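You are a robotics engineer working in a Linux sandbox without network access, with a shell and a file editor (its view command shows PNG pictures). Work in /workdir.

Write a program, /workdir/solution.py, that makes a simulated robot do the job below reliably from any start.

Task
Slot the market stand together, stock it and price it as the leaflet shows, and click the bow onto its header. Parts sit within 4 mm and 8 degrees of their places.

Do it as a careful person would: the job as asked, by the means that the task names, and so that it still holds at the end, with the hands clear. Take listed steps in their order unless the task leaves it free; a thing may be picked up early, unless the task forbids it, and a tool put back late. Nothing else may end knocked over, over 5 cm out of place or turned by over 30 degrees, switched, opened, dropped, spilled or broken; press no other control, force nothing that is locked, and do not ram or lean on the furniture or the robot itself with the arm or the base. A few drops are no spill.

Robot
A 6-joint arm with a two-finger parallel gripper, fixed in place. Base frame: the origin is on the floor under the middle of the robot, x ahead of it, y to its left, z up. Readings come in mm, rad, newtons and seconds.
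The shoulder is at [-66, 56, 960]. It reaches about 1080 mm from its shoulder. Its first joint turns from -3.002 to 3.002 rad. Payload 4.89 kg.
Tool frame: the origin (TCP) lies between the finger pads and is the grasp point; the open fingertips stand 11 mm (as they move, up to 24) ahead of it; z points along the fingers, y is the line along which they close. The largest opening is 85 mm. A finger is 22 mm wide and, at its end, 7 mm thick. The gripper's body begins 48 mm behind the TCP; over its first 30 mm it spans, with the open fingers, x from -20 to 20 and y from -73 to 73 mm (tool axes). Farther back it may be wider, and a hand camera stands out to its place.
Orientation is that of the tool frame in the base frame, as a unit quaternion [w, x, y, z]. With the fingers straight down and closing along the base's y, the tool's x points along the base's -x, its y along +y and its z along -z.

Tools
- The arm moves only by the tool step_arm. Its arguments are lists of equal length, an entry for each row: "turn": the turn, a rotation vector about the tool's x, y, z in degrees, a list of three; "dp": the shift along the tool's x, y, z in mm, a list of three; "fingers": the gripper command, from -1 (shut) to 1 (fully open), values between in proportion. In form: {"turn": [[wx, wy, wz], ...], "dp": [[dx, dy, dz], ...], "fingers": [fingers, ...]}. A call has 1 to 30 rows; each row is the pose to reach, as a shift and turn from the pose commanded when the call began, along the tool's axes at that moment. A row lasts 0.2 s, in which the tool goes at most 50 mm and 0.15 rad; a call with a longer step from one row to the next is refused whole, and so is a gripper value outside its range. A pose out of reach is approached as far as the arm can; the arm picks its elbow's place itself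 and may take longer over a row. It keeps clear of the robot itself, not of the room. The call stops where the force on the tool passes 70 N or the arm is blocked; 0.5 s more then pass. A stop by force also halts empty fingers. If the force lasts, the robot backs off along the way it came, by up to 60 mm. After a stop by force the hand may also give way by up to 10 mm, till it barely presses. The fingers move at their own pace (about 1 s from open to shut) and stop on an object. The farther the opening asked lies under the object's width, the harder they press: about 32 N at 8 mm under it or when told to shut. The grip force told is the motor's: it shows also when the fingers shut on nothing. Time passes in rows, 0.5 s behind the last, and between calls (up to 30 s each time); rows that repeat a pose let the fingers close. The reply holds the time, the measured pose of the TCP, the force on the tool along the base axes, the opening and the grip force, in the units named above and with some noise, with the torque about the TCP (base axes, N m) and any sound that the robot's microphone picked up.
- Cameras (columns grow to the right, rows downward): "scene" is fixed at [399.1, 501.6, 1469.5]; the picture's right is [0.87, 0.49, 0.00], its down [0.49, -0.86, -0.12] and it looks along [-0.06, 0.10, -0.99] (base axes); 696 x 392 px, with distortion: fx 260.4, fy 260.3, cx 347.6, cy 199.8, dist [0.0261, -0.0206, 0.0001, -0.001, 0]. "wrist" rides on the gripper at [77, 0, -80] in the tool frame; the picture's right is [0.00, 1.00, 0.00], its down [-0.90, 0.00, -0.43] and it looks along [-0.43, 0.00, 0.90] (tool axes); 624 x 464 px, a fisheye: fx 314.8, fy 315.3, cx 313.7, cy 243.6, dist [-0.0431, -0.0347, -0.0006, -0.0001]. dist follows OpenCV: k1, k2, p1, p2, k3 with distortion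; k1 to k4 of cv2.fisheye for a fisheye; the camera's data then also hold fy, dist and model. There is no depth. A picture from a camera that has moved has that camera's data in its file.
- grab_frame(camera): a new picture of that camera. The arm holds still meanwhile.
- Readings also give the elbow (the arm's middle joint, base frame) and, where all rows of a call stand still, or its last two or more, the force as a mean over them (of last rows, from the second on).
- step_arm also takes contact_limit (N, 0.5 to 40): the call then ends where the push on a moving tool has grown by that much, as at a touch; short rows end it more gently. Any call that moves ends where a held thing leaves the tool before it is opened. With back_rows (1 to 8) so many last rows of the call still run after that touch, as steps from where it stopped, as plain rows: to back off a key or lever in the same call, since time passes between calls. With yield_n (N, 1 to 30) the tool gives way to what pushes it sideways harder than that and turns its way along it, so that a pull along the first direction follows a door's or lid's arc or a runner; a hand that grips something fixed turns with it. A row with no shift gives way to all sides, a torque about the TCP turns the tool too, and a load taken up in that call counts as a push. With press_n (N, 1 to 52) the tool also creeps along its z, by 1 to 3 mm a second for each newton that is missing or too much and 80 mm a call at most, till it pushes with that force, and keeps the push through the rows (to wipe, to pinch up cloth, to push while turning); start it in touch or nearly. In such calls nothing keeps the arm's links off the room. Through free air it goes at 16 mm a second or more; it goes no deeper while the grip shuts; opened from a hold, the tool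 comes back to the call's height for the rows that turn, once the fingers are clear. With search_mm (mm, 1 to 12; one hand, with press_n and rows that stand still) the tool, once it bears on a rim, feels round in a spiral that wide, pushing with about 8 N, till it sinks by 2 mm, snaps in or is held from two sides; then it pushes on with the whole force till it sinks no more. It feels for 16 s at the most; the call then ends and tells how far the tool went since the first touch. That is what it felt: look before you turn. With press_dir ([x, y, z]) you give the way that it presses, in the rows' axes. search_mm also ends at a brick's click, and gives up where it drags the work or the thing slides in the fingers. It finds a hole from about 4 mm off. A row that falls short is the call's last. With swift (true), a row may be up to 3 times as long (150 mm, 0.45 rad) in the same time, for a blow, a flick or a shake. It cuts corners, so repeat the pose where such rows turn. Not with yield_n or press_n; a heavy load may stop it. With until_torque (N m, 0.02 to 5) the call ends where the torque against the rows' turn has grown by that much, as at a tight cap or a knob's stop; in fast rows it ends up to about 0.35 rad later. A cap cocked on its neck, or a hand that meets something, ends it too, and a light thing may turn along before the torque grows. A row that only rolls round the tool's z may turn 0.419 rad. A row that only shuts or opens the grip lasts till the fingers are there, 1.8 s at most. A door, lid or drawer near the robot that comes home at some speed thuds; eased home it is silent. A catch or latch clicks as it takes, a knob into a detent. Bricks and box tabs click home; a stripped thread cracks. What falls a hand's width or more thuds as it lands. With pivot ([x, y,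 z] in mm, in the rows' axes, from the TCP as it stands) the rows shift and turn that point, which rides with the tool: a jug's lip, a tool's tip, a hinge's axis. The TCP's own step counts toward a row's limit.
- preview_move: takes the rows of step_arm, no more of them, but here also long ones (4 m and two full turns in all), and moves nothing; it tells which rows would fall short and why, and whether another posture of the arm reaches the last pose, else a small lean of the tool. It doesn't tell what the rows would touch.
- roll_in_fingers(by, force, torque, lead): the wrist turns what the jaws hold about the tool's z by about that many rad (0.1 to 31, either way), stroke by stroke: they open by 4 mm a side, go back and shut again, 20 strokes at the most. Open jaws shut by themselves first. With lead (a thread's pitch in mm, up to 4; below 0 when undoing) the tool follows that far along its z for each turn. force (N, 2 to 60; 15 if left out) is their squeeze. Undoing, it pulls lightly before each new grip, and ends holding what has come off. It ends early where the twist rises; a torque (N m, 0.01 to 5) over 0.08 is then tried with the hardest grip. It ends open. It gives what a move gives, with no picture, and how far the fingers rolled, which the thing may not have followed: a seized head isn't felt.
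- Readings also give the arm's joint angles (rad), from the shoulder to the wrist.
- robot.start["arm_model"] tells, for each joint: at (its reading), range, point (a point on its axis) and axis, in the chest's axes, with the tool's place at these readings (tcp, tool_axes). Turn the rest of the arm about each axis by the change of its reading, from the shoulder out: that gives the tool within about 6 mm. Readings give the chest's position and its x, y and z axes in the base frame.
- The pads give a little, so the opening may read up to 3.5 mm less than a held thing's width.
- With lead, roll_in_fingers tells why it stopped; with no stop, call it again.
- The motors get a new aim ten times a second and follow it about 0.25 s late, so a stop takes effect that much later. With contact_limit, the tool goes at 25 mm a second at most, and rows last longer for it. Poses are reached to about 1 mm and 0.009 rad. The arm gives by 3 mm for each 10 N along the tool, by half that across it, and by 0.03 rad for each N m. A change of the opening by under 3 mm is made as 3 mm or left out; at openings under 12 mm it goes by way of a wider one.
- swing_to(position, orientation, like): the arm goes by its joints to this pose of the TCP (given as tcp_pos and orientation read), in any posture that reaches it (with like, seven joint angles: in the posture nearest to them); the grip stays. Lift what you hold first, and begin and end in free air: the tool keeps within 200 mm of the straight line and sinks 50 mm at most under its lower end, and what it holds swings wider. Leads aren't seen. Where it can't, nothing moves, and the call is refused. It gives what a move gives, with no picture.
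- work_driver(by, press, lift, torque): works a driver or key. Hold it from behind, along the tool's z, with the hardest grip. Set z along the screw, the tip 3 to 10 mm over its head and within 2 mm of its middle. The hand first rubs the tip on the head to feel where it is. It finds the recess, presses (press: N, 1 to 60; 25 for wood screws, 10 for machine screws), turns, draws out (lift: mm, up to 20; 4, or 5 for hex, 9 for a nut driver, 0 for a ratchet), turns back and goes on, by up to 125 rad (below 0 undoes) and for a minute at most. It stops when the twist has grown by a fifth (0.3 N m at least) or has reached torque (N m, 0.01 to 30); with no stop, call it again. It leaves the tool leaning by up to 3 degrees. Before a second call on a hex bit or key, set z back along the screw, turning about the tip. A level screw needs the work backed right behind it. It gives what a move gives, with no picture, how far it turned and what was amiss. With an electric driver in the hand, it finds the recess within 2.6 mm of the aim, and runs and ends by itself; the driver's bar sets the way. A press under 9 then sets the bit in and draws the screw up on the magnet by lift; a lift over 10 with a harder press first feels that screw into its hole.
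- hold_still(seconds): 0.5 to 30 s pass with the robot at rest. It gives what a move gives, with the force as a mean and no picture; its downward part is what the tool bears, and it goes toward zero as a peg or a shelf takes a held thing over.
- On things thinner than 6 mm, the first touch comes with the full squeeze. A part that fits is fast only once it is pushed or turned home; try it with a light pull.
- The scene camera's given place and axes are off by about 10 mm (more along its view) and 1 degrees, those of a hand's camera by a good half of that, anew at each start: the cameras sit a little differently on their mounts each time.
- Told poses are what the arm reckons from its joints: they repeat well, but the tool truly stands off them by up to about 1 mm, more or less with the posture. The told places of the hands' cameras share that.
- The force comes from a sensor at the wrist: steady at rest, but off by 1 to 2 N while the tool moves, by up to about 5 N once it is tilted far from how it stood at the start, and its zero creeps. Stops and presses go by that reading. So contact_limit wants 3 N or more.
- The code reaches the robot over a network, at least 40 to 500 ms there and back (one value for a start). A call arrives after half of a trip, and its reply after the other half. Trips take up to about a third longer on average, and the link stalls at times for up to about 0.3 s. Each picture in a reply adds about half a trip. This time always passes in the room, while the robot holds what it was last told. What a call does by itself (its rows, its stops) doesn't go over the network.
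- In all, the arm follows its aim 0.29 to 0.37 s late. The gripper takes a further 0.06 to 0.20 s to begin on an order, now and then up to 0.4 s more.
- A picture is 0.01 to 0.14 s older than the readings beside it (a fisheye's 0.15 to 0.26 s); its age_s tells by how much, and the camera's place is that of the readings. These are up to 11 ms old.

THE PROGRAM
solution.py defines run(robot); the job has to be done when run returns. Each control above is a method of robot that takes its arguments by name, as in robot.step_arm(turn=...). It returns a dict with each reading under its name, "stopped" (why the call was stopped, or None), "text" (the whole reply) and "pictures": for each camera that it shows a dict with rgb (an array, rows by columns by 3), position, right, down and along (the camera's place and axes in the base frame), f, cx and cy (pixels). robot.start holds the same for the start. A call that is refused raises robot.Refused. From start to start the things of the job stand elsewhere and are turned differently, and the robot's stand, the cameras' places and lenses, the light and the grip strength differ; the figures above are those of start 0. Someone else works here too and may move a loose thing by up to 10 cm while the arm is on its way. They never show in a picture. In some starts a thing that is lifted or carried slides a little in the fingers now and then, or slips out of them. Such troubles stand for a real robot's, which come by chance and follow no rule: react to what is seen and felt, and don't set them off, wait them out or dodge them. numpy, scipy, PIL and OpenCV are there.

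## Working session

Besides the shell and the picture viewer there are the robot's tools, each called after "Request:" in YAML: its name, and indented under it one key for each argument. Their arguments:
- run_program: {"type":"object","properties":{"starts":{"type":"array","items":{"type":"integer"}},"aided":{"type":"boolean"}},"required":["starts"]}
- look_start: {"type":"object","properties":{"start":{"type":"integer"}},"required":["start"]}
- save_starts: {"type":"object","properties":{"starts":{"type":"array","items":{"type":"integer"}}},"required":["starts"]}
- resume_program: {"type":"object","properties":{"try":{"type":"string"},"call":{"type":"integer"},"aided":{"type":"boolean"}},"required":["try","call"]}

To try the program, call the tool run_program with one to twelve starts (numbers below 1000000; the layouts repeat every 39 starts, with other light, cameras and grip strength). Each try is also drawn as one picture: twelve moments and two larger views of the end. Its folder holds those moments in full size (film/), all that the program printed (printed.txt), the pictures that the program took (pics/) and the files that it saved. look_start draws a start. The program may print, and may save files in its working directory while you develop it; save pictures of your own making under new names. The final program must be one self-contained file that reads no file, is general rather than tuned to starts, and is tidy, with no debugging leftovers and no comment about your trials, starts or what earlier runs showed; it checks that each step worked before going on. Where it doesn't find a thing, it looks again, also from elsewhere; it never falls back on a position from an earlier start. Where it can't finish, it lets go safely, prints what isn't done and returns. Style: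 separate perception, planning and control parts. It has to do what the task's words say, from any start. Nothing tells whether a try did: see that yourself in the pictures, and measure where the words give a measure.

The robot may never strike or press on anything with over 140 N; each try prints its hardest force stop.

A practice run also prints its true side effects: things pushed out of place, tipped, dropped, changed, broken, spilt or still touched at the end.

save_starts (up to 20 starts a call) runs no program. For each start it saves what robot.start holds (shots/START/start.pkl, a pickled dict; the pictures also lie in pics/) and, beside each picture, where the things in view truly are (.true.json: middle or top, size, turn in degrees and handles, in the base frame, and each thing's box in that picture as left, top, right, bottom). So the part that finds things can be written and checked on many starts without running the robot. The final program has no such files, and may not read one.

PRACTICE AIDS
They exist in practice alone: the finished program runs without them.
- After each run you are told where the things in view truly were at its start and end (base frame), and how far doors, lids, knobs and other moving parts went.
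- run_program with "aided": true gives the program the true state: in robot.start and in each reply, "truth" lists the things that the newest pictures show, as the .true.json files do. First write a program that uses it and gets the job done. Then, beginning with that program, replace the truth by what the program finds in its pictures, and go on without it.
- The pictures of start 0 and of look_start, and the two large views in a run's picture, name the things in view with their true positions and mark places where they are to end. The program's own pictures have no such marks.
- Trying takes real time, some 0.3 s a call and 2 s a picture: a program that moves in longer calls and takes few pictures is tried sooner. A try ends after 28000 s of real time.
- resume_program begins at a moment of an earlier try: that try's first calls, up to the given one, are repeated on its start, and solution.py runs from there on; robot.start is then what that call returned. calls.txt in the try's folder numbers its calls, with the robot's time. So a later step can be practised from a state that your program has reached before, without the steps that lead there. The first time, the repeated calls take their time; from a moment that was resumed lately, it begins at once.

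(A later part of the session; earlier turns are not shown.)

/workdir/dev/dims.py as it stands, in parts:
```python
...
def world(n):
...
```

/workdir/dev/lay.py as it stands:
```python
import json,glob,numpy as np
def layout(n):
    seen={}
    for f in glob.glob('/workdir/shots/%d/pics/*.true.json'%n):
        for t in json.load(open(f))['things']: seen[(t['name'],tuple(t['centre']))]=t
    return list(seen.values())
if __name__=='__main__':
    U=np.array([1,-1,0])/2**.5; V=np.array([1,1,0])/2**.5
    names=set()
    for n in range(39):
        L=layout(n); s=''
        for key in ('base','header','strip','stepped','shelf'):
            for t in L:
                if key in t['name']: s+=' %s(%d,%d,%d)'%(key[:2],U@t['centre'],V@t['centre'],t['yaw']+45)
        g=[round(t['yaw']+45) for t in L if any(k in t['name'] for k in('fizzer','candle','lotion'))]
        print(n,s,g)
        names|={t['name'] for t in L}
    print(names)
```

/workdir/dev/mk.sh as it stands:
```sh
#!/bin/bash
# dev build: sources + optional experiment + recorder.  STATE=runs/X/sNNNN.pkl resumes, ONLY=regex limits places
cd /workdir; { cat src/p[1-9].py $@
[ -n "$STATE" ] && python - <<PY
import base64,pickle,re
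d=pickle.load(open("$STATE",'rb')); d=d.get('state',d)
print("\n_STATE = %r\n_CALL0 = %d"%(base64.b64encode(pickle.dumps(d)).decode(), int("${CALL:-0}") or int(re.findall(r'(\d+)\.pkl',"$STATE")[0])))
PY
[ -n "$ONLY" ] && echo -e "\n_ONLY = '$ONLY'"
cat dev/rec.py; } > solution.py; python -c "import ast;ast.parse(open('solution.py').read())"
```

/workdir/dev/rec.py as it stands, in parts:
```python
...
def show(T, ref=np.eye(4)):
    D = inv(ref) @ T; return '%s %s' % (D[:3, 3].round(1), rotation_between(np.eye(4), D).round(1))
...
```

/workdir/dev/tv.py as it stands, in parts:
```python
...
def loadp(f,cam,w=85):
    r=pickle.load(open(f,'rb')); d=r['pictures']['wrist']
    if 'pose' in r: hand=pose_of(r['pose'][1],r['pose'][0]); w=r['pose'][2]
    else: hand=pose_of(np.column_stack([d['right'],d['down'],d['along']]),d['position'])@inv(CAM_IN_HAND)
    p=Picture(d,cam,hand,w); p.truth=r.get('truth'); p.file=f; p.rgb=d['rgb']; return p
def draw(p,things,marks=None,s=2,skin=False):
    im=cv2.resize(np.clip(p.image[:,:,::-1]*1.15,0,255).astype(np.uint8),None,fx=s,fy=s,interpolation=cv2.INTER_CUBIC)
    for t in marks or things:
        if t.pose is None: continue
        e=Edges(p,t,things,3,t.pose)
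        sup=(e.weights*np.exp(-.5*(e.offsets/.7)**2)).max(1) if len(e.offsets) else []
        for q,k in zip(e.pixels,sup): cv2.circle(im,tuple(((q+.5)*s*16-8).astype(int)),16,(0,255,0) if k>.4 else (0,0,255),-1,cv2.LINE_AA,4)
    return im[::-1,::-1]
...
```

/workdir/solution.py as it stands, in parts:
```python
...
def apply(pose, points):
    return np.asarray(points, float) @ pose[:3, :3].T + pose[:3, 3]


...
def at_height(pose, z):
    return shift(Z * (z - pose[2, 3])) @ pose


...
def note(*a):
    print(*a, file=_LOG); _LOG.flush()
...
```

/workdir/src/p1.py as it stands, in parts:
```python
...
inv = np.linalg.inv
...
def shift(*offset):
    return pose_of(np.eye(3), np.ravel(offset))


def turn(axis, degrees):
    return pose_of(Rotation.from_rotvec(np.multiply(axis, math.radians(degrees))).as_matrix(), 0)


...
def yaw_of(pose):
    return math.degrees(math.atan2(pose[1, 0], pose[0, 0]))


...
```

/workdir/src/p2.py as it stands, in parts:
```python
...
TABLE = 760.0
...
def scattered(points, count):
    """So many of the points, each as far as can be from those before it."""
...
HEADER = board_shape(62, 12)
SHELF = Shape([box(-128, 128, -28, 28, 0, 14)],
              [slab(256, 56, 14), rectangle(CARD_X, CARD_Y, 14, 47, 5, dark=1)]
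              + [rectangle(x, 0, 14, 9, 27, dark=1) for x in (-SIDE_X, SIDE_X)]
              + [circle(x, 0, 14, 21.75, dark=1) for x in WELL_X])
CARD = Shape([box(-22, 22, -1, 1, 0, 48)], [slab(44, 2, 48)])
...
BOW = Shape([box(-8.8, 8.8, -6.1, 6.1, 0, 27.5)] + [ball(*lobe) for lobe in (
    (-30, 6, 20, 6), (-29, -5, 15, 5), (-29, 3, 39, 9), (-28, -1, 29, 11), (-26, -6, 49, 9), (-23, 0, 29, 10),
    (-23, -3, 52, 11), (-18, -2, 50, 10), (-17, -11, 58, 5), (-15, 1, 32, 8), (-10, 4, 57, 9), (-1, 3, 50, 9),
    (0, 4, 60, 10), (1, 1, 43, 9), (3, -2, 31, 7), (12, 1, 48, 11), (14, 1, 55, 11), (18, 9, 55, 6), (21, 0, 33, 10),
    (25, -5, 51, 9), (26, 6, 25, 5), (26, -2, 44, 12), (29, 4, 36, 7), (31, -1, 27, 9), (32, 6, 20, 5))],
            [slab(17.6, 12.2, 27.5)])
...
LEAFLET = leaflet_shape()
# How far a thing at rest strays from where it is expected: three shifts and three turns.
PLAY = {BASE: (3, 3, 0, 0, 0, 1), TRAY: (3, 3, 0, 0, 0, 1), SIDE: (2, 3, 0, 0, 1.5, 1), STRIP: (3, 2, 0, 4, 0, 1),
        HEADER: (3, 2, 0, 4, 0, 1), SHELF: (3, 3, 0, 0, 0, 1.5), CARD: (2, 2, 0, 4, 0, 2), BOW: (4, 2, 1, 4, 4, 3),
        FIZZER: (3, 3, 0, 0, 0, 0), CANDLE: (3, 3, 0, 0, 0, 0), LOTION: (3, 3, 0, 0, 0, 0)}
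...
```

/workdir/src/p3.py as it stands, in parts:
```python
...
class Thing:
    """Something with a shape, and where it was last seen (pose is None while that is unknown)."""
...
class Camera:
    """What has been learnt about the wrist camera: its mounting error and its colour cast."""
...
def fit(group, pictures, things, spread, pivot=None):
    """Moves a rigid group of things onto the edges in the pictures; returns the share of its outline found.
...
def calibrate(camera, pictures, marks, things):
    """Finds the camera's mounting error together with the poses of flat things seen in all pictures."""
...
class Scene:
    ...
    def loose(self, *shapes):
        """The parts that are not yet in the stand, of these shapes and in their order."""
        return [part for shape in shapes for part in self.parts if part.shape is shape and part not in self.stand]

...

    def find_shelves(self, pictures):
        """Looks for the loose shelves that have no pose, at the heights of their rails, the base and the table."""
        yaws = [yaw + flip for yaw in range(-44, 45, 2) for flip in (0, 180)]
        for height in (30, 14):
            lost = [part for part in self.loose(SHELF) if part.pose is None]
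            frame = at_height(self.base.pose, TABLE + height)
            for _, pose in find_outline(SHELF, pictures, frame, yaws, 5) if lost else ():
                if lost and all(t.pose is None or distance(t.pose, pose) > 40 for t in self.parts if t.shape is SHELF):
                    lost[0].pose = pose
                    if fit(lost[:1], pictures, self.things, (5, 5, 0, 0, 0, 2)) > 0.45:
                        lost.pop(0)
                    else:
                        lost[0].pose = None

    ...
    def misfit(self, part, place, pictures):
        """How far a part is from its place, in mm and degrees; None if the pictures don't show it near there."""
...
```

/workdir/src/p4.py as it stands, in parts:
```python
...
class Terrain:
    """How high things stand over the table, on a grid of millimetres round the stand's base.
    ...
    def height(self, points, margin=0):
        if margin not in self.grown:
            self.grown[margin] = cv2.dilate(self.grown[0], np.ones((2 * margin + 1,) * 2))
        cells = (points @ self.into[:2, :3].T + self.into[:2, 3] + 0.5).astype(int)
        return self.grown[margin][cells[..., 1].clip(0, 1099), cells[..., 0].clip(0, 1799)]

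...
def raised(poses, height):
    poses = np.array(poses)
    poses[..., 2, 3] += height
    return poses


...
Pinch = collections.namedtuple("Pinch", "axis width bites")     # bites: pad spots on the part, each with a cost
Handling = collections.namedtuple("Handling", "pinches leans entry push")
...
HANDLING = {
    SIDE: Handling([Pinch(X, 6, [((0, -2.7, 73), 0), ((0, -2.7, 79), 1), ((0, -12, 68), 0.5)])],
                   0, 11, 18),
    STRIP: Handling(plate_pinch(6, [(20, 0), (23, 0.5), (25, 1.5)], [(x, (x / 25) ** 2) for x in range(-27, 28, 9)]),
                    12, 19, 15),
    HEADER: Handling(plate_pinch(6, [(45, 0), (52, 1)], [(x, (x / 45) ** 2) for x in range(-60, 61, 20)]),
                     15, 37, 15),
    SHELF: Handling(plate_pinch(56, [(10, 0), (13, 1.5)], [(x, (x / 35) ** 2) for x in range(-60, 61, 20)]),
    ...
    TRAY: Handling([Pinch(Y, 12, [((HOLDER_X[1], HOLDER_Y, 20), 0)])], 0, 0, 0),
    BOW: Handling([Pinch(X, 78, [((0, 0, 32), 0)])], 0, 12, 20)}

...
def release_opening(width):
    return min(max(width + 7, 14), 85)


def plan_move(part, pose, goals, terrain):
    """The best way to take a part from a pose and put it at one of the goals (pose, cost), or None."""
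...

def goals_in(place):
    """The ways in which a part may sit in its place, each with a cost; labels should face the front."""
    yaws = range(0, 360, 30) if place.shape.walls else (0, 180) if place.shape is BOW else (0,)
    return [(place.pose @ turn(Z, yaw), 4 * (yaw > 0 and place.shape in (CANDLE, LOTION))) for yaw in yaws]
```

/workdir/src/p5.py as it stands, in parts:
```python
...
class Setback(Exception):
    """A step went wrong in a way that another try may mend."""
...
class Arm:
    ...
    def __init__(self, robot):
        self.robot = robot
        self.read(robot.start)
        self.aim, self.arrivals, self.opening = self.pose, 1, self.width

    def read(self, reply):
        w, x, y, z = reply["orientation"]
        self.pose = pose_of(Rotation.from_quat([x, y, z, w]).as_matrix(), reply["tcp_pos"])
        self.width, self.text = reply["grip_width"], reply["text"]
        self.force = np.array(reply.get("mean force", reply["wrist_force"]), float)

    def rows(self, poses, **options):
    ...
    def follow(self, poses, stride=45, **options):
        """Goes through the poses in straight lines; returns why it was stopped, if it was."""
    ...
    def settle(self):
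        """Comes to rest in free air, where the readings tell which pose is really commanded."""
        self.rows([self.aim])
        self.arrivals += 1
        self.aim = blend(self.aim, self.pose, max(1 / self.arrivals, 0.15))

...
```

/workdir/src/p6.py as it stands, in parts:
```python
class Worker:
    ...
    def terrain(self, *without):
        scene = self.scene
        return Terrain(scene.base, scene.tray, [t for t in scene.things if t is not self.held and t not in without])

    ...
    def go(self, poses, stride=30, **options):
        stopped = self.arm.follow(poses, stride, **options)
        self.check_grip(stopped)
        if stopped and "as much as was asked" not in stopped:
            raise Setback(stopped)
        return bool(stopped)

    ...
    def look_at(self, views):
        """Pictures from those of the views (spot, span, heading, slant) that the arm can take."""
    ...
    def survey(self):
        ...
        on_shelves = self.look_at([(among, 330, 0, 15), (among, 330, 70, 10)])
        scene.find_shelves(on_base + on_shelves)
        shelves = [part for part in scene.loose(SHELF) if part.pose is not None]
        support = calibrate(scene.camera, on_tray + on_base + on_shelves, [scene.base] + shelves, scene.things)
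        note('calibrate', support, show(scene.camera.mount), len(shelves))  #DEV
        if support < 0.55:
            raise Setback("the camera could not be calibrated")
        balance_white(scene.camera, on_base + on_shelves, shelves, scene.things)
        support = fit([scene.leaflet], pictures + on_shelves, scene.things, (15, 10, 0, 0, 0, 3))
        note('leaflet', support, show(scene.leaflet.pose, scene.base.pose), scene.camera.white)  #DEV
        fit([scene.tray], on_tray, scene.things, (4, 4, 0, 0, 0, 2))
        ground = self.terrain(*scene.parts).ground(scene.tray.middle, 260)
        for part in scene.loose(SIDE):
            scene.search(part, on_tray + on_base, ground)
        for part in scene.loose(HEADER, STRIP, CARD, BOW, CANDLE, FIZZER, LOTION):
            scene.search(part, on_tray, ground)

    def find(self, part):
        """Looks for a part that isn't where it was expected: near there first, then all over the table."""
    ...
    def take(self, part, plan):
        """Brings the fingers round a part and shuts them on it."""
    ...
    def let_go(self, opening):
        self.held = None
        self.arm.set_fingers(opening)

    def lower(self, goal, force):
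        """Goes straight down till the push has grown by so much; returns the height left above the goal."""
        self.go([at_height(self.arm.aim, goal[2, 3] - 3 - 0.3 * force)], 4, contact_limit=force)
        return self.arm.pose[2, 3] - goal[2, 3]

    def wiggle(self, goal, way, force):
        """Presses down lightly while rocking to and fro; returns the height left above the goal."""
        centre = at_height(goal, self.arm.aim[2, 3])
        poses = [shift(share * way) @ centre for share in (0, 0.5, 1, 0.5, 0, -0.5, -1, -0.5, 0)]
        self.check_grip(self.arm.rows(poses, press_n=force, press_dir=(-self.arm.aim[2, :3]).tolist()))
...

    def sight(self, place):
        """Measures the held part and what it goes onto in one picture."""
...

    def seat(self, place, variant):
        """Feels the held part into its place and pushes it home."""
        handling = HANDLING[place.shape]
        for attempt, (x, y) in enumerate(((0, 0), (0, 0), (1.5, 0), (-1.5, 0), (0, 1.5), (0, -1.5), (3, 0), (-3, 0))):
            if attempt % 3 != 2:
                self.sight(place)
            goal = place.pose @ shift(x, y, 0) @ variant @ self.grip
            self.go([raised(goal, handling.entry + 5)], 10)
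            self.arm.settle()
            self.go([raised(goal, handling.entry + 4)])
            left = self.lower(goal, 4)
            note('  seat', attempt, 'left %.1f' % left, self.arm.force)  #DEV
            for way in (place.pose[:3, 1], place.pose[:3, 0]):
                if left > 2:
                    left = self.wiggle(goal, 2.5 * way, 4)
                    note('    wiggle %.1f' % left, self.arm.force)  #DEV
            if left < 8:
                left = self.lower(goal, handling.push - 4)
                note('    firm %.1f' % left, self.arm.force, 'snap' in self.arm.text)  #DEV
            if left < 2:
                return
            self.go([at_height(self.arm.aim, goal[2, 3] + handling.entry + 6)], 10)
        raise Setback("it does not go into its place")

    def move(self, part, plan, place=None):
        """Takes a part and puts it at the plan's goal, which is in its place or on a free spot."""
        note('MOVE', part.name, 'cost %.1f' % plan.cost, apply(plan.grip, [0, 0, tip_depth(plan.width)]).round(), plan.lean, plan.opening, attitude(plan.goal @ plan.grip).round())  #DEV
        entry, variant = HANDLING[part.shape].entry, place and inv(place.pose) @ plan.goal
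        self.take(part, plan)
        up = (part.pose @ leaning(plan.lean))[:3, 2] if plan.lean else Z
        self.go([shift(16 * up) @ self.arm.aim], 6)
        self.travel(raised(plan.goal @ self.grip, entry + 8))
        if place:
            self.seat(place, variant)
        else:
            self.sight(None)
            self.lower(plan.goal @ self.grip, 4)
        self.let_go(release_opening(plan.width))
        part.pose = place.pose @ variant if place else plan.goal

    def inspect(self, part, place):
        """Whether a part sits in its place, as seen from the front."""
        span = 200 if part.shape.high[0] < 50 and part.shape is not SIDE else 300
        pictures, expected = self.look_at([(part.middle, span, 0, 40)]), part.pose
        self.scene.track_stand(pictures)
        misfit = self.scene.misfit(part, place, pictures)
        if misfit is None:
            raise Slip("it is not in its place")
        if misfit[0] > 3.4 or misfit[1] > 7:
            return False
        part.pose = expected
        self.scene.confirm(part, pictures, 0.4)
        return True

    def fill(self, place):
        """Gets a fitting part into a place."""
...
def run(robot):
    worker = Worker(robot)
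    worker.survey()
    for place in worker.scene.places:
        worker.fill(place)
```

View /workdir/view/m.png

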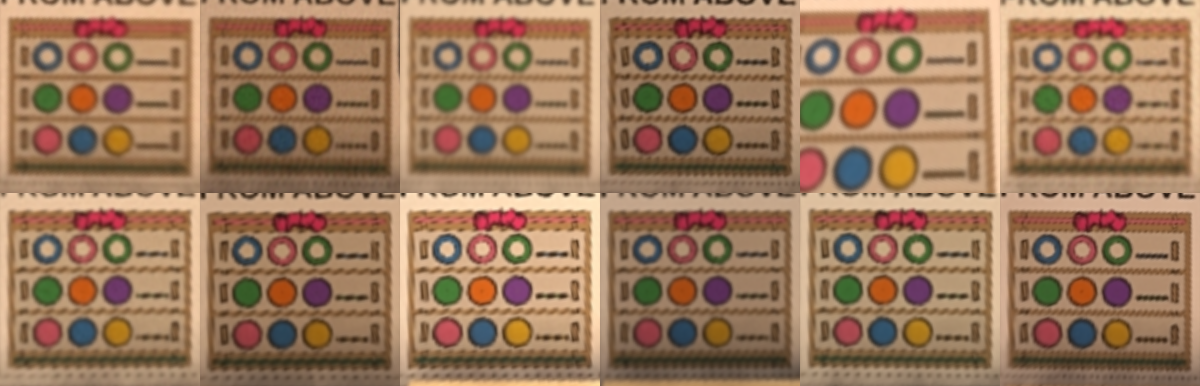

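```bash
cd /workdir && cat > dev/t13.py <<'EOF'
exec(open('dev/dims.py').read().split("\nif __name__")[0])
for n in (3,):
    cam=Camera(); P=[loadp('runs/023_start%d/p%03d.pkl'%(n,k),cam) for k in range(0,11)]; W=world(n); A=list(W.values())
    print(calibrate(cam,P[3:],[W[k] for k in W if k[:4] in('base','shel')],A),show(cam.mount))
    B=W['base'].pose; L=Thing('l',LEAFLET); A.append(L); res=[]; t0=time.time()
    for y in range(150,330,25):
       for x in range(-320,-150,30):
        L.pose=B@shift(x,y,0)@turn(Z,-5); s=fit([L],P,A,(12,10,0,0,0,2)); res.append((round(s,2),L.pose))
    s,Pz=max(res,key=lambda r:r[0]); L.pose=Pz
    print(n,np.array([r[0] for r in res]).reshape(8,-1),show(Pz,B),round(yaw_of(Pz),1),round(yaw_of(B),1),(np.array([U,V])@(Pz-B)[:3,3]).round(),round(time.time()-t0,1))
    print([(k,(inv(B)@W[k].pose)[:2,3].round()) for k in W if 'shelf' in k])
EOF
python dev/t13.py; python dev/lay.py | cut -c1-200 | head -40
```

```text
0.8509775400161743 [-0.88 -2.21 -7.44] [ 0.12 -0.16 -0.14]
3 [[0.11 0.13 0.14 0.14 0.21 0.13]
 [0.21 0.21 0.2  0.2  0.22 0.2 ]
 [0.2  0.21 0.19 0.22 0.23 0.21]
 [0.2  0.2  0.22 0.23 0.26 0.24]
 [0.23 0.23 0.24 0.25 0.25 0.24]
 [0.22 0.24 0.23 0.24 0.26 0.22]
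 [0.24 0.23 0.24 0.25 0.27 0.25]
 [0.18 0.23 0.22 0.24 0.24 0.21]] [-201.55  290.79    0.  ] [ 0.    0.   -5.05] -44.6 -39.6 [-228.  270.] 9.0
[('shelf0', array([-326.,  -55.])), ('shelf1', array([-355.,   27.])), ('shelf2', array([-344.,  111.]))]
0  ba(-86,801,-3) he(219,966,0) st(219,938,0) st(91,796,0) st(127,796,0) sh(-393,711,0) sh(-393,796,0) sh(-393,881,0) [0, 0, 0, 0, 0, 0]
1  ba(-190,650,1) he(120,817,0) st(120,787,0) st(-8,646,0) st(28,646,0) sh(-528,565,1) sh(-530,650,1) sh(-531,736,1) [0, 0, 0, 189, 0, 91]
2  ba(-246,691,6) he(67,869,6) st(70,839,6) st(-43,686,6) st(-7,690,6) sh(-544,618,0) sh(-544,702,0) sh(-545,788,0) [6, 6, 6, 6, 6, 6]
3  ba(-69,697,5) he(237,851,1) st(238,822,1) st(111,678,1) st(147,679,1) sh(-388,612,-4) sh(-424,690,-3) sh(-421,774,-3) [1, 1, 1, 1, 1, 1]
4  ba(-252,637,-1) he(70,816,0) st(69,787,0) st(-57,646,0) st(-22,646,0) sh(-557,559,2) sh(-559,644,2) sh(-562,729,2) [0, 0, 0, 0, 0, 0]
5  ba(-236,753,0) he(74,917,5) st(76,888,5) st(-39,736,5) st(-4,739,5) sh(-562,654,-1) sh(-562,740,-1) sh(-560,825,-1) [5, 5, 5, 5, 5, 5]
6  ba(-240,709,0) he(89,870,-2) st(89,841,-2) st(-44,704,-2) st(-8,702,-2) sh(-582,608,-3) sh(-577,693,-3) sh(-572,777,-3) [-2, -2, -2, -2, -2, -2]
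7  ba(-252,696,2) he(66,852,3) st(67,824,3) st(-53,676,3) st(-17,678,3) sh(-574,610,2) sh(-577,695,2) sh(-581,779,2) [3, 3, 3, 3, 3, 3]
8  ba(-132,790,2) he(179,968,-1) st(178,939,-1) st(48,801,-1) st(84,800,-1) sh(-449,708,-3) sh(-446,793,-3) sh(-442,878,-3) [-1, -1, -1, -1, -1, -1]
9  ba(-277,688,-1) he(24,865,3) st(25,835,3) st(-94,688,3) st(-59,690,3) sh(-580,613,2) sh(-620,679,2) sh(-585,783,2) [3, 3, 3, 3, 3, 3]
10  ba(-91,787,-2) he(219,967,0) st(219,938,0) st(91,796,0) st(127,796,0) sh(-436,705,5) [0, 0, 0, 0, 0, 99, 0, 0]
11  ba(-239,760,0) he(94,902,-1) st(94,873,-1) st(-36,735,-1) st(-1,733,-1) sh(-545,668,0) sh(-519,758,184) sh(-545,837,0) [-1, -1, -1, -1, -1, -1]
12  ba(-190,709,0) he(122,864,4) st(124,835,4) st(6,685,4) st(42,688,4) sh(-494,618,0) sh(-494,702,0) sh(-494,787,0) [4, 4, 4, 4, 4, 4]
13  ba(-172,741,3) he(130,922,1) st(130,893,1) st(5,748,1) st(41,749,1) sh(-543,655,-3) sh(-539,740,-3) sh(-535,825,-3) [1, 1, 1, 1, 1, 1]
14  ba(-183,748,0) he(125,919,-2) st(124,890,-2) st(-7,753,-2) st(28,752,-2) sh(-494,667,0) sh(-494,752,0) sh(-494,838,0) [-2, -2, -2, -2, -2, -2]
15  ba(-140,809,0) he(169,967,0) st(169,937,0) st(41,796,0) st(77,796,0) sh(-448,705,-4) sh(-419,789,1) sh(-437,874,-4) [0, 0, 0, 120, 0, 0]
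16  ba(-185,748,0) he(119,917,0) st(120,888,0) st(-8,746,0) st(28,746,0) sh(-477,665,1) sh(-478,750,1) sh(-480,835,1) [0, 0, 0, 0, 0, 0]
17  ba(-88,655,2) he(228,809,-1) st(226,781,-1) st(95,642,-1) st(131,642,-1) sh(-395,567,0) sh(-395,652,0) sh(-395,737,0) [-1, -1, -1, -1, -1, -1]
18  ba(-136,748,0) he(168,921,0) st(169,892,0) st(41,750,0) st(77,750,0) sh(-444,668,0) sh(-444,753,0) sh(-444,837,0) [0, 0, 0, 0, 0, 0]
19  ba(-130,791,-2) he(192,964,-3) st(190,934,-3) st(55,800,-3) st(91,798,-3) sh(-458,705,-1) sh(-456,789,-1) sh(-454,874,-1) [-3, -3, -3, 175, -3, -3]
20  ba(-89,809,0) he(221,952,3) st(222,924,3) st(102,775,3) st(138,777,3) sh(-436,708,1) sh(-438,793,1) sh(-441,878,1) [3, 3, 3, 3, 3, 3]
21  ba(-101,702,1) he(220,861,1) st(220,831,1) st(94,689,1) st(130,689,1) sh(-394,618,0) sh(-394,702,0) sh(-395,788,0) [1, 1, 1, 1, 1, 1]
22  ba(-250,654,1) he(70,816,0) st(70,788,0) st(-57,646,0) st(-21,647,0) sh(-591,562,171) sh(-551,643,-3) sh(-548,729,-3) [0, 0, 0, 0, 0, 0]
23  ba(-140,787,4) he(169,967,0) st(169,937,0) st(41,796,0) st(77,796,0) sh(-489,717,0) sh(-487,801,0) sh(-487,886,0) [0, 0, 0, 0, 0, 0]
24  ba(-275,694,6) he(41,871,0) st(41,842,0) st(-86,700,0) st(-50,700,0) sh(-595,618,0) sh(-595,702,0) sh(-595,787,0) [0, 0, 0, 0, 0, 0]
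25  ba(-289,709,0) he(19,866,0) st(20,837,0) st(-108,696,0) st(-71,696,0) sh(-595,618,0) sh(-595,702,0) sh(-560,775,0) [0, 196, 0, 0, 0, 0]
26  ba(-96,700,-2) he(220,866,0) st(219,837,0) st(92,696,0) st(127,696,0) sh(-446,613,-1) sh(-445,698,-1) sh(-443,784,-1) [0, 0, 0, -12, 0, 0]
27  ba(-137,808,0) he(179,957,-2) st(177,928,-2) st(44,792,-2) st(79,791,-2) sh(-446,717,0) sh(-446,802,0) sh(-445,888,0) [-2, -2, -84, -2, -2, -2]
28  ba(-226,696,5) he(79,873,0) st(79,844,0) st(-48,702,0) st(-12,702,0) sh(-533,588,172) sh(-504,713,2) sh(-545,788,0) [0, 0, 0, 0, 0, 0]
29  ba(-299,708,-1) he(43,857,-5) st(41,828,-5) st(-98,698,-5) st(-63,695,-5) sh(-592,605,5) sh(-599,690,5) sh(-605,774,5) [-5, -5, -5, -5, -5, -5]
30  ba(-188,805,1) he(132,971,-5) st(130,943,-5) st(-9,812,-5) st(26,808,-5) sh(-479,704,2) sh(-482,789,2) sh(-485,873,2) [-5, -5, -5, -5, -5, -5]
31  ba(-117,838,-1) he(183,1017,0) st(183,987,0) st(55,846,0) st(91,845,0) sh(-451,738,179) sh(-420,840,-1) sh(-418,924,-1) [0, 0, 0, 0, 0, 0]
32  ba(-103,749,1) he(219,917,0) st(219,888,0) st(91,746,0) st(127,746,0) sh(-436,642,188) sh(-395,753,0) sh(-395,837,0) [0, 0, 0, 0, 0, 0]
33  ba(-145,801,-3) he(169,967,0) st(169,937,0) st(41,796,0) st(77,796,0) sh(-444,717,0) sh(-444,802,0) sh(-445,888,0) [0, 0, 0, 0, 0, 0]
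34  ba(-140,709,0) he(176,854,0) st(175,825,0) st(46,685,0) st(82,685,0) sh(-410,592,190) sh(-445,702,0) sh(-444,788,0) [0, 0, 0, 0, 0, 0]
35  ba(-135,757,-1) he(183,902,2) st(183,873,2) st(60,729,2) st(96,729,2) sh(-421,623,3) sh(-436,740,-3) sh(-432,825,-3) [2, 2, 2, 2, 2, 2]
36  ba(-190,659,0) he(133,818,-4) st(132,789,-4) st(-4,656,-4) st(31,654,-4) sh(-494,568,0) sh(-494,653,0) sh(-494,738,0) [-4, -4, 99, -4, -4, -4]
37  ba(-289,690,-5) he(31,860,-3) st(30,832,-3) st(-103,696,-3) st(-68,695,-3) sh(-594,608,2) sh(-597,693,2) sh(-601,779,2) [-3, -3, -3, -96, -3, -3]
38  ba(-133,801,3) he(186,970,0) st(185,941,0) st(57,799,0) st(94,799,0) sh(-447,709,0) sh(-446,794,0) sh(-477,878,180) [0, 0, 0, 0, -85, 0]
{'pink bath fizzer', 'stepped side', 'blue bath fizzer', 'white stand shelf', 'pink header board', 'blue mini lotion', 'green votive candle', 'green price card', 'teal name strip', 'yellow bath fizzer
```

```bash
cd /workdir && cat > dev/t13.py <<'EOF'
exec(open('dev/dims.py').read().split("\nif __name__")[0])
for n in (3,):
    cam=Camera(); P=[loadp('runs/023_start%d/p%03d.pkl'%(n,k),cam) for k in range(0,11)]; W=world(n); A=list(W.values())
    print(calibrate(cam,P[3:],[W[k] for k in W if k[:4] in('base','shel')],A),show(cam.mount))
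    B=W['base'].pose; L=Thing('l',LEAFLET); A.append(L); res=[]; t0=time.time()
    for y in range(150,300,30):
      for z in (10,30,50,70):
       for x in range(-260,-190,30):
        L.pose=B@shift(x,y,z)@turn(Z,-5); s=fit([L],P,A,(12,12,10,0,0,2)); res.append((round(s,2),L.pose))
    s,Pz=max(res,key=lambda r:r[0]); L.pose=Pz
    print(n,s,show(Pz,B),round(yaw_of(Pz),1),round(yaw_of(B),1),(np.array([U,V])@(Pz-B)[:3,3]).round(),round(time.time()-t0,1))
    cv2.imwrite('view/m.png',np.hstack([draw(P[k],A,[L],1) for k in (0,8,9,10)]))
EOF
python dev/t13.py
```

```text
0.8509775400161743 [-0.88 -2.21 -7.44] [ 0.12 -0.16 -0.14]
3 0.35 [-202.98  198.04   64.09] [ 0.    0.   -2.55] -42.1 -39.6 [-221.  178.] 10.3
```

View /workdir/view/m.png

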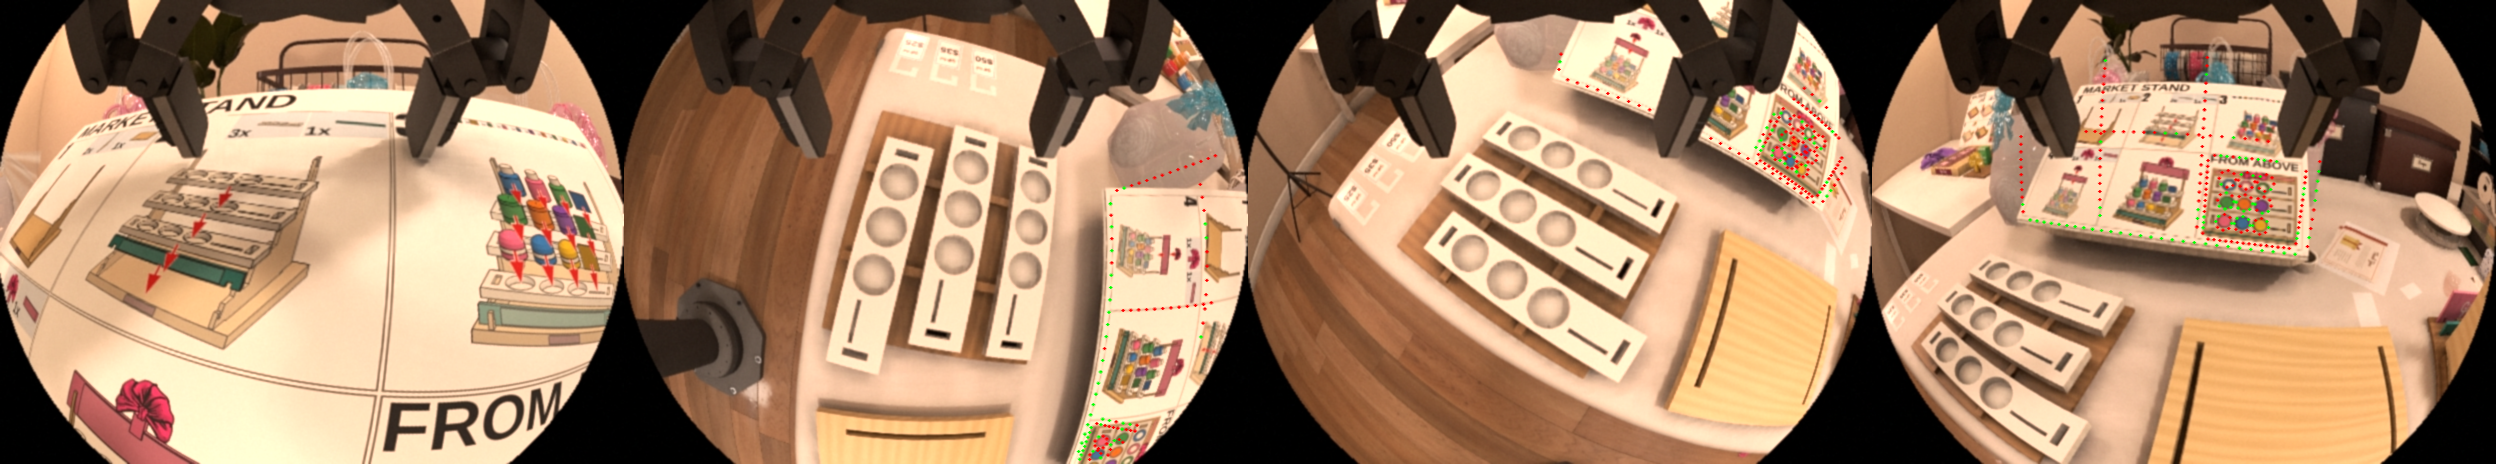

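```bash
cd /workdir && python - <<'EOF'
import re
def sub(f,a,b,n=1):
    s=open(f).read(); assert a in s,(f,a); open(f,'w').write(s.replace(a,b,n))
sub('src/p2.py','''STRIP: (3, 2, 0, 4, 0, 1),
        HEADER: (3, 2, 0, 4, 0, 1), SHELF: (3, 3, 0, 0, 0, 1.5), CARD: (2, 2, 0, 4, 0, 2),''','''STRIP: (3, 2, 0, 1.5, 0, 1),
        HEADER: (3, 2, 0, 2, 0, 1), SHELF: (3, 3, 0, 0, 0, 1.5), CARD: (2, 2, 0, 3, 0, 2),''')
sub('src/p3.py','''    def find_shelves(self''','''    def find_leaflet(self, pictures):
        """Places the leaflet, which the arm must keep clear of; unless it shows, it is taken to be close."""
        trials = [(0.4, self.leaflet.pose)]
        for back, yaw in itertools.product((125, 150, 175), (0, -4, 4)):
            self.leaflet.pose = self.base.pose @ turn(Z, yaw) @ shift(-215, back, 0)
            trials.append((fit([self.leaflet], pictures, self.things, (12, 10, 0, 0, 0, 2)), self.leaflet.pose))
        support, self.leaflet.pose = max(trials, key=lambda trial: trial[0])
        note('leaflet', support, show(self.leaflet.pose, self.base.pose), self.camera.white)  #DEV

    def find_shelves(self''')
sub('src/p4.py','''                    12, 19, 15),''','''                    9, 19, 15),''')
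sub('src/p4.py','''                     15, 37, 15),''','''                     12, 37, 15),''')
sub('src/p4.py','''Handling([Pinch(X, 78, [((0, 0, 32), 0)])], 0, 12, 20)}''','''Handling([Pinch(Y, 33.4, [((0, 0, 42), 0)]), Pinch(X, 78, [((0, 0, 36), 3)])], 0, 12, 20)}''')
sub('src/p4.py','''def goals_in(place):''','''def plan_pulls(header, place, terrain, stand_pulls):
    """How far to pull the stand and the tray towards the table's front, so that the arm can set the header."""
    trials = []
    for stand, tray in sorted(itertools.product(stand_pulls, (0, 35)), key=lambda pair: pair[0] + 2 * pair[1]):
        trouble = (stand + 2 * tray) / 10
        if not trials or trouble < min(trials)[0]:
            plan = plan_move(header, header.pose @ shift(0, -tray, 0), [(place.pose @ shift(0, -stand, 0), 0)], terrain)
            trials.append((trouble + (plan.cost if plan else 100), stand, tray))
    note('pulls', trials)  #DEV
    return min(trials)[1:]


def resting_goals(part, tray, terrain):
    """Poses in which a part can be left on the tray: in a rack, or on the floor where there is most room."""
    spots = apply(tray.pose, [(x, y, 8) for x in range(-60, 121, 10) for y in range(-100, 91, 10)])
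    room = sum(terrain.height(spots, margin) < TABLE + 10 for margin in (22, 27, 33, 40, 50))
    spots = scattered(spots[room == room.max()], 3) if room.max() else []
    yaws = range(0, 360, 30)
    return [(shift(spot) @ turn(Z, yaw), 0) for spot in spots for yaw in yaws if part.shape.walls]


def goals_in(place):''')
sub('src/p5.py','''        self.width, self.text = reply["grip_width"], reply["text"]
''','''        self.width, self.text = reply["grip_width"], reply["text"]
        self.snaps += "snap" in self.text
''')
sub('src/p5.py','''        self.robot = robot
        self.read''','''        self.robot, self.snaps = robot, 0
        self.read''')
s=open('src/p6.py').read()
s=s.replace('''        support = fit([scene.leaflet], pictures + on_shelves, scene.things, (15, 10, 0, 0, 0, 3))
        note('leaflet', support, show(scene.leaflet.pose, scene.base.pose), scene.camera.white)  #DEV
''','''        scene.find_leaflet(pictures + on_shelves)
''')
a=s.index('    def seat(self'); b=s.index('    def move(self')
s=s[:a]+'''    def seat(self, place, variant):
        """Feels the held part into its place and pushes it home; the bow is home once it has snapped."""
        handling, snaps = HANDLING[place.shape], self.arm.snaps
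        offsets = [(0, 0), (0, 0), (1.5, 0), (-1.5, 0), (0, 1.5), (0, -1.5), (3, 0), (-3, 0)]
        for attempt, (x, y) in enumerate(offsets + [(4.5, 0), (-4.5, 0)] * (place.shape is BOW)):
            if attempt % 3 != 2:
                self.sight(place)
            goal = place.pose @ shift(x, y, 0) @ variant @ self.grip
            self.go([raised(goal, handling.entry + 5)], 10)
            self.arm.settle()
            self.go([raised(goal, handling.entry + 4)])
            left = self.lower(goal, 4)
            note('  seat', attempt, 'left %.1f' % left, self.arm.force)  #DEV
            for way in (place.pose[:3, 1], place.pose[:3, 0]):
                if left > (6 if place.shape is BOW else 2) and self.arm.snaps == snaps:
                    left = self.wiggle(goal, 2.5 * way, 4)
                    note('    wiggle %.1f' % left, self.arm.force)  #DEV
            if left < 8:
                left = self.lower(goal, handling.push - 4)
                note('    firm %.1f' % left, self.arm.force)  #DEV
            if self.arm.snaps > snaps if place.shape is BOW else left < 2:
                return
            self.go([at_height(self.arm.aim, goal[2, 3] + handling.entry + 6)], 10)
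        raise Setback("it does not go into its place")

    def pull(self, handle, group, length):
        """Slides a group of things towards the table's front by one of them."""
        plan = plan_move(handle, handle.pose, [(handle.pose, 0)], self.terrain(handle))
        if plan is None:
            raise Setback("there is no way to take it")
        note('PULL', handle.name, length, 'cost %.1f' % plan.cost)  #DEV
        self.take(handle, plan)
        start, poses, self.held = self.arm.pose, [thing.pose for thing in group], None
        self.arm.follow([shift(-length * handle.pose[:3, 1]) @ start], 4, contact_limit=25)
        for thing, pose in zip(group, poses):
            thing.pose = shift((self.arm.pose - start)[:3, 3] * (1, 1, 0)) @ pose
        self.let_go(release_opening(plan.width))
        spot, before = group[0].middle, group[0].pose
        pictures = self.look_at([(spot, 330, 0, 15), (spot, 330, -60, 10)])
        for scale in (4, 1):
            support = fit(group, pictures, self.scene.things, scale * np.array((1.5, 1.5, 0, 0, 0, 0.5)))
        note('  pulled', support, show(group[0].pose, poses[0]), show(group[0].pose, before))  #DEV

    def bring_within_reach(self, by_stand):
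        """Pulls the stand by its front shelf, or else the tray by a card holder, if the header needs that."""
        scene = self.scene
        place = next(place for place in scene.places if place.shape is HEADER)
        [header], terrain = scene.loose(HEADER), Terrain(scene.base, scene.tray, [scene.leaflet])
        if header.pose is None:
            self.find(header)
        stand, tray = plan_pulls(header, place, terrain, (0, 20, 40) if by_stand else (0,))
        if by_stand and stand:
            self.pull(scene.stand[-1], scene.stand, stand)
        elif not by_stand and tray:
            self.pull(scene.tray, [scene.tray] + [part for part in scene.loose(*PLAY) if part.pose is not None], tray)

'''+s[b:]
s=s.replace('''        if misfit[0] > 3.4 or misfit[1] > 7:''','''        if part.shape is not BOW and (misfit[0] > 3.4 or misfit[1] > 7):''')
s=s.replace('''    for place in worker.scene.places:
        worker.fill(place)
''','''    for place in worker.scene.places:
        if place.name in ("middle shelf", "header") and place.part is None:
            worker.bring_within_reach(by_stand=place.shape is SHELF)
        worker.fill(place)
''')
open('src/p6.py','w').write(s)
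EOF
dev/mk.sh; wc -l solution.py
```

```text
1557 solution.py
```

Request:
run_program:
  starts: [1029,1017]
  aided: true

```text
start 1029: the program ran to its end; ended at 316 s after 183 calls; force stops 0; side effects: stand apron is still touched; picture: runs/028_start1029/film.png
truly, at the start (base frame, mm): plywood stand base middle [474.0, 672.0, 769.0], turned -45.0 degrees; stepped side middle [593.0, 534.0, 884.0], turned -45.0 degrees; stepped side middle [618.0, 508.0, 884.0], turned -45.0 degrees; pink header board middle [804.0, 564.0, 799.0], turned -45.0 degrees; teal name strip middle [783.0, 543.0, 781.0], turned -45.0 degrees; white stand shelf middle [182.0, 816.0, 783.0], turned -49.0 degrees; pink bath fizzer middle [668.0, 396.0, 790.0], turned -45.0 degrees; blue bath fizzer middle [711.0, 352.0, 790.0], turned -45.0 degrees; yellow bath fizzer middle [624.0, 440.0, 790.0], turned -45.0 degrees; yellow price card middle [621.0, 364.0, 792.0], turned -45.0 degrees; white stand shelf middle [262.0, 855.0, 783.0], turned -44.0 degrees; green votive candle middle [777.0, 381.0, 793.0], turned 75.0 degrees; orange votive candle middle [670.0, 486.0, 793.0], turned -45.0 degrees; purple votive candle middle [714.0, 443.0, 793.0], turned -45.0 degrees; green price card middle [661.0, 323.0, 792.0], turned -45.0 degrees; white stand shelf middle [309.0, 928.0, 783.0], turned -49.0 degrees
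truly, at the end (base frame, mm): plywood stand base middle [473.0, 672.0, 769.0], turned -45.0 degrees; stepped side middle [560.0, 585.0, 883.0], turned -45.0 degrees; stepped side middle [387.0, 759.0, 883.0], turned -45.0 degrees; pink header board middle [801.0, 564.0, 799.0], turned -44.0 degrees; teal name strip middle [398.0, 601.0, 818.0], turned -45.0 degrees; white stand shelf middle [182.0, 816.0, 783.0], turned -49.0 degrees; pink bath fizzer middle [666.0, 395.0, 790.0], turned -44.0 degrees; blue bath fizzer middle [710.0, 352.0, 790.0], turned -44.0 degrees; yellow bath fizzer middle [622.0, 439.0, 790.0], turned -44.0 degrees; yellow price card middle [621.0, 363.0, 792.0], turned -44.0 degrees; white stand shelf middle [262.0, 855.0, 783.0], turned -44.0 degrees; green votive candle middle [772.0, 369.0, 793.0], turned 92.0 degrees; orange votive candle middle [668.0, 486.0, 793.0], turned -44.0 degrees; purple votive candle middle [712.0, 442.0, 793.0], turned -44.0 degrees; green price card middle [661.0, 323.0, 792.0], turned -44.0 degrees; white stand shelf middle [309.0, 928.0, 783.0], turned -49.0 degrees
name strip: it does not go into its place
", line 1497, in run
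    worker.fill(place)
    ~~~~~~~~~~~^^^^^^^
  File "solution.py", line 1545, in _wfill
    _fill(w, place)
    ~~~~~^^^^^^^^^^
  File "solution.py", line 1479, in fill
    self.move(part, plan, place)
    ~~~~~~~~~^^^^^^^^^^^^^^^^^^^
  File "solution.py", line 1444, in move
    self.seat(place, variant)
    ~~~~~~~~~^^^^^^^^^^^^^^^^
  File "solution.py", line 1402, in seat
    raise Setback("it does not go into its place")
<run_path>.Setback: it does not go into its place

calls 183 pics 28 cpu 20 time 315.6

start 1017: the program ran to its end; ended at 281 s after 191 calls; force stops 0; side effects: stand apron is still touched; picture: runs/028_start1017/film.png
truly, at the start (base frame, mm): plywood stand base middle [444.0, 542.0, 769.0], turned -40.0 degrees; stepped side middle [559.0, 402.0, 884.0], turned -44.0 degrees; stepped side middle [585.0, 377.0, 884.0], turned -44.0 degrees; pink header board middle [770.0, 434.0, 799.0], turned -44.0 degrees; teal name strip middle [750.0, 413.0, 781.0], turned -44.0 degrees; white stand shelf middle [158.0, 708.0, 783.0], turned -49.0 degrees; pink bath fizzer middle [635.0, 265.0, 790.0], turned -44.0 degrees; blue bath fizzer middle [680.0, 222.0, 790.0], turned -44.0 degrees; yellow bath fizzer middle [591.0, 308.0, 790.0], turned -44.0 degrees; yellow price card middle [589.0, 232.0, 792.0], turned -44.0 degrees; white stand shelf middle [187.0, 789.0, 783.0], turned -47.0 degrees; green votive candle middle [726.0, 269.0, 793.0], turned -44.0 degrees; orange votive candle middle [637.0, 356.0, 793.0], turned -44.0 degrees; purple votive candle middle [682.0, 312.0, 793.0], turned -44.0 degrees; green price card middle [630.0, 192.0, 792.0], turned -44.0 degrees; white stand shelf middle [250.0,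 847.0, 783.0], turned -47.0 degrees
truly, at the end (base frame, mm): plywood stand base middle [445.0, 543.0, 769.0], turned -39.0 degrees; stepped side middle [358.0, 614.0, 883.0], turned -39.0 degrees; stepped side middle [534.0, 468.0, 883.0], turned -39.0 degrees; pink header board middle [771.0, 437.0, 799.0], turned -44.0 degrees; teal name strip middle [376.0, 464.0, 811.0], turned -40.0 degrees; white stand shelf middle [158.0, 708.0, 783.0], turned -49.0 degrees; blue bath fizzer middle [680.0, 223.0, 790.0], turned -44.0 degrees; yellow bath fizzer middle [591.0, 309.0, 790.0], turned -44.0 degrees; white stand shelf middle [187.0, 789.0, 783.0], turned -47.0 degrees; green votive candle middle [727.0, 269.0, 793.0], turned -44.0 degrees; orange votive candle middle [638.0, 356.0, 793.0], turned -44.0 degrees; green price card middle [631.0, 194.0, 792.0], turned -44.0 degrees; white stand shelf middle [250.0, 847.0, 783.0], turned -47.0 degrees; blue mini lotion middle [689.0, 410.0, 804.0], turned -43.0 degrees; pink mini lotion middle [733.0, 367.0, 804.0], turned -43.0 degrees; green mini lotion middle [779.0, 324.0, 804.0], turned -43.0 degrees
name strip: it does not go into its place
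", line 1497, in run
    worker.fill(place)
    ~~~~~~~~~~~^^^^^^^
  File "solution.py", line 1545, in _wfill
    _fill(w, place)
    ~~~~~^^^^^^^^^^
  File "solution.py", line 1479, in fill
    self.move(part, plan, place)
    ~~~~~~~~~^^^^^^^^^^^^^^^^^^^
  File "solution.py", line 1444, in move
    self.seat(place, variant)
    ~~~~~~~~~^^^^^^^^^^^^^^^^
  File "solution.py", line 1402, in seat
    raise Setback("it does not go into its place")
<run_path>.Setback: it does not go into its place

calls 191 pics 31 cpu 24 time 281.2
```

```bash
cd /workdir && for s in 1029 1017; do echo == $s; grep -v "   pic\|confirm .*card\|search" runs/028_start$s/log.txt | sed -n '/MOVE .*side/,/Traceback/p' | grep -v "  confirm" | cut -c1-130; done
```

```text
== 1029
MOVE right side cost 0.0 [ 0. -3. 64.] 0 20.0 [ 0. -0. 17.]
  gripped right side 6.0 [-0.9  0.3 -0.4] [-0.  -0.3 -0.1]
  in hand 0.60 [ 0.3 -0.2 -0.9] [0.1 0.1 0.2]
  place moved [ 0.2 -0.3 -0. ] [0. 0. 0.]
  seat 0 left 0.9 [0.1 0.5 0. ]
    firm 0.9 [-0.2 -0.4  1.5]
  misfit right side 0.66 None [-0.3  0.1  0.4] [-0.1  0.1  0.2]
FILL right side after call 72
MOVE left side cost 0.0 [ 0. -3. 64.] 0 20.0 [ 0. -0.  2.]
  gripped left side 6.0 [-0.8 -0.6 -0.2] [-0.2  0.2 -0. ]
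  in hand 0.66 [ 0.2  0.2 -0.8] [-0.   0.2  0.1]
  place moved [-0.  -0.4 -0. ] [ 0.   0.  -0.1]
  seat 0 left 1.0 [0.6 0.7 0.4]
    firm 1.0 [0.4 0.3 0.4]
  misfit left side 0.79 None [ 0.1 -0.3  0.4] [-0.2 -0.1 -0.2]
FILL name strip after call 97
MOVE name strip cost 8.0 [-9.  0. 16.] 9 16.380165021126466 [  0.  -0. -78.]
  gripped name strip 7.1 [-0.4 -0.2 -0. ] [-0.3 -0.2 -0. ]
  in hand 0.52 [-0.2  0.8 -2. ] [-0.   0.3  0.1]
  place moved [-2.9 -0.2 -0. ] [ 0.   0.  -0.4]
  seat 0 left 10.5 [ 0.  -0.2  0.9]
    wiggle 10.5 [-0.6 -1.   5.3]
    wiggle 10.6 [-0.8  0.8  3.4]
  in hand 0.49 [-0.   0.4 -2.4] [-0.   0.3 -0.2]
  place moved [ 3.7 -0.8  0. ] [0.  0.  0.4]
  seat 1 left 4.9 [0.4 0.1 1. ]
    wiggle 4.8 [0.3 0.4 4.7]
    wiggle 4.8 [-1.8  0.8  4.8]
    firm 4.7 [0.3 0.2 1. ]
  seat 2 left 12.2 [ 0.   0.  -0.1]
    wiggle 6.3 [-1.5  2.7  2.4]
    wiggle 4.7 [-2.3  1.8  2.5]
    firm 4.4 [-2.   0.9  1.6]
  in hand 0.56 [-0.1 -0.1  0.8] [ 0.3 -0.1  0.1]
  place moved [ 1.9 -0.3  0. ] [ 0.   0.  -0.2]
  seat 3 left 3.7 [0.5 0.9 0.8]
    wiggle 3.4 [-2.4  0.8  4.9]
    wiggle 3.3 [-0.9  2.2  3.1]
    firm 3.3 [0.2 0.9 1.3]
  in hand 0.56 [-0.1 -0.2 -0.5] [ 0.6  0.1 -0.2]
  place moved [ 0.3 -0.  -0. ] [0.  0.  0.1]
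  seat 4 left 13.9 [0.5 0.2 1.3]
    wiggle 12.7 [-0.3 -0.6  1.7]
    wiggle 10.3 [-1.6 -0.2  2.2]
  seat 5 left 12.6 [0.3 0.2 0.9]
    wiggle 12.5 [-0.3  0.3  4.6]
    wiggle 12.5 [0.2 1.1 4.8]
  in hand 0.59 [ 0.   0.1 -0.4] [-0.  -0.1  0.1]
  place moved [0.1 1.3 0. ] [ 0.   0.  -0.1]
  seat 6 left 11.5 [0.3 0.3 0.5]
    wiggle 11.2 [-0.5 -2.5  5.5]
    wiggle 11.2 [-1.1 -0.1  3. ]
  in hand 0.61 [0.1 0.2 1.3] [-0.2 -0.2 -0. ]
  place moved [-3.  -0.3 -0. ] [0.  0.  0.1]
  seat 7 left 9.7 [ 1.1 -0.4 -0.6]
    wiggle 6.2 [ 0.7 -2.3  2.7]
    wiggle 5.6 [ 0.2 -1.9  4.6]
    firm 5.5 [ 0.9 -1.2  0.7]
Traceback (most recent call last):
== 1017
MOVE left side cost 0.0 [ 0. -3. 64.] 0 20.0 [ 0. -0.  9.]
  gripped left side 5.9 [ 0.3 -0.5 -0.1] [ 0.1 -0.2  0.1]
  in hand 0.60 [ 0.1  0.9 -0.6] [0.3 0.2 0.1]
  place moved [ 0.3 -0.  -0. ] [0. 0. 0.]
  seat 0 left 0.6 [-0.1  0.2  1.9]
    firm 0.6 [-0.4 -0.4  1.2]
  misfit left side 0.66 None [-0.4 -0.4  0.7] [-0.1  0.1  0. ]
FILL right side after call 80
MOVE right side cost 0.0 [ 0. -3. 64.] 0 20.0 [ 0. -0. -9.]
  gripped right side 5.9 [ 0.  -0.2 -0.1] [ 0.  -0.1  0. ]
  in hand 0.65 [ 0.   0.6 -0.7] [0.5 0.2 0.1]
  place moved [-0.3 -0.9  0. ] [ 0.   0.  -0.1]
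  seat 0 left 0.6 [ 0.2 -0.5  1.2]
    firm 0.6 [ 0.1 -0.8  0.9]
  misfit right side 0.69 None [ 0.2 -0.5  1. ] [-0.1 -0.2 -0. ]
FILL name strip after call 105
MOVE name strip cost 8.7 [-9.  0. 14.] 9 13.380165021126464 [ 0. -0. 91.]
  gripped name strip 6.8 [-0.3 -0.1 -0.7] [0.7 0.  0. ]
  in hand 0.79 [ 0.   0.6 -1.5] [ 0.   0.4 -0.1]
  place moved [ 0. -1. -0.] [ 0.   0.  -0.1]
  seat 0 left 23.6 [0.5 0.2 0.5]
    wiggle 15.4 [-1.4 -1.4  5.3]
    wiggle 6.3 [ 0.   0.1 -0.6]
    firm 4.4 [0.2 0.4 0.6]
  in hand 0.80 [-0.1 -0.1 -1. ] [ 0.1  0.1 -0.1]
  place moved [ 0.4  0.3 -0. ] [ 0.   0.  -0.2]
  seat 1 left 5.4 [0.2 0.3 0.3]
    wiggle 5.4 [-1.1 -1.4  5.2]
    wiggle 5.4 [-0.9  1.8  2.8]
    firm 5.3 [0.7 0.9 0.7]
  seat 2 left 5.2 [0.3 0.9 0. ]
    wiggle 5.2 [-4.   1.2  5.6]
    wiggle 5.2 [-1.3  2.   2.7]
    firm 5.2 [0.  0.9 0.9]
  in hand 0.81 [-0.1  0.2 -0.6] [ 0.2  0.1 -0.1]
  place moved [-1.9  0.2  0. ] [ 0.  0. -0.]
  seat 3 left 13.9 [0.1 0.2 0.8]
    wiggle 13.6 [-1.4 -0.4  5. ]
    wiggle 13.8 [-1.   1.2  2.7]
  in hand 0.80 [-0.1 -0.  -0.9] [0.  0.2 0.1]
  place moved [ 2.4  0.9 -0. ] [0.  0.  0.9]
  seat 4 left 7.1 [-1.9 -2.2  0. ]
    wiggle 6.7 [-2.9 -2.   5.6]
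    wiggle 6.5 [-1.9  0.2  2.8]
    firm 6.5 [-0.6  0.   0.6]
  seat 5 left 17.4 [0.3 0.4 0.7]
    wiggle 16.0 [-0.4 -0.7  2.8]
    wiggle 14.4 [0.5 0.2 2.6]
  in hand 0.75 [-0.1  0.1 -1.4] [-0.1  0.3 -0.1]
  place moved [ 0.1  1.9 -0. ] [ 0.   0.  -0.3]
  seat 6 left 15.5 [ 0.3 -0.3  0.7]
    wiggle 15.6 [-1.4 -0.5  5.4]
    wiggle 15.4 [0.  0.  2.3]
  in hand 0.80 [-0.1 -0.1  0.5] [ 0.2 -0.1 -0. ]
  place moved [-0.4 -1.3  0. ] [ 0.   0.  -0.4]
  seat 7 left 15.0 [0.3 0.5 0.6]
    wiggle 15.0 [-0.8 -1.8  5. ]
    wiggle 15.1 [-0.9  1.1  2.7]
Traceback (most recent call last):
```

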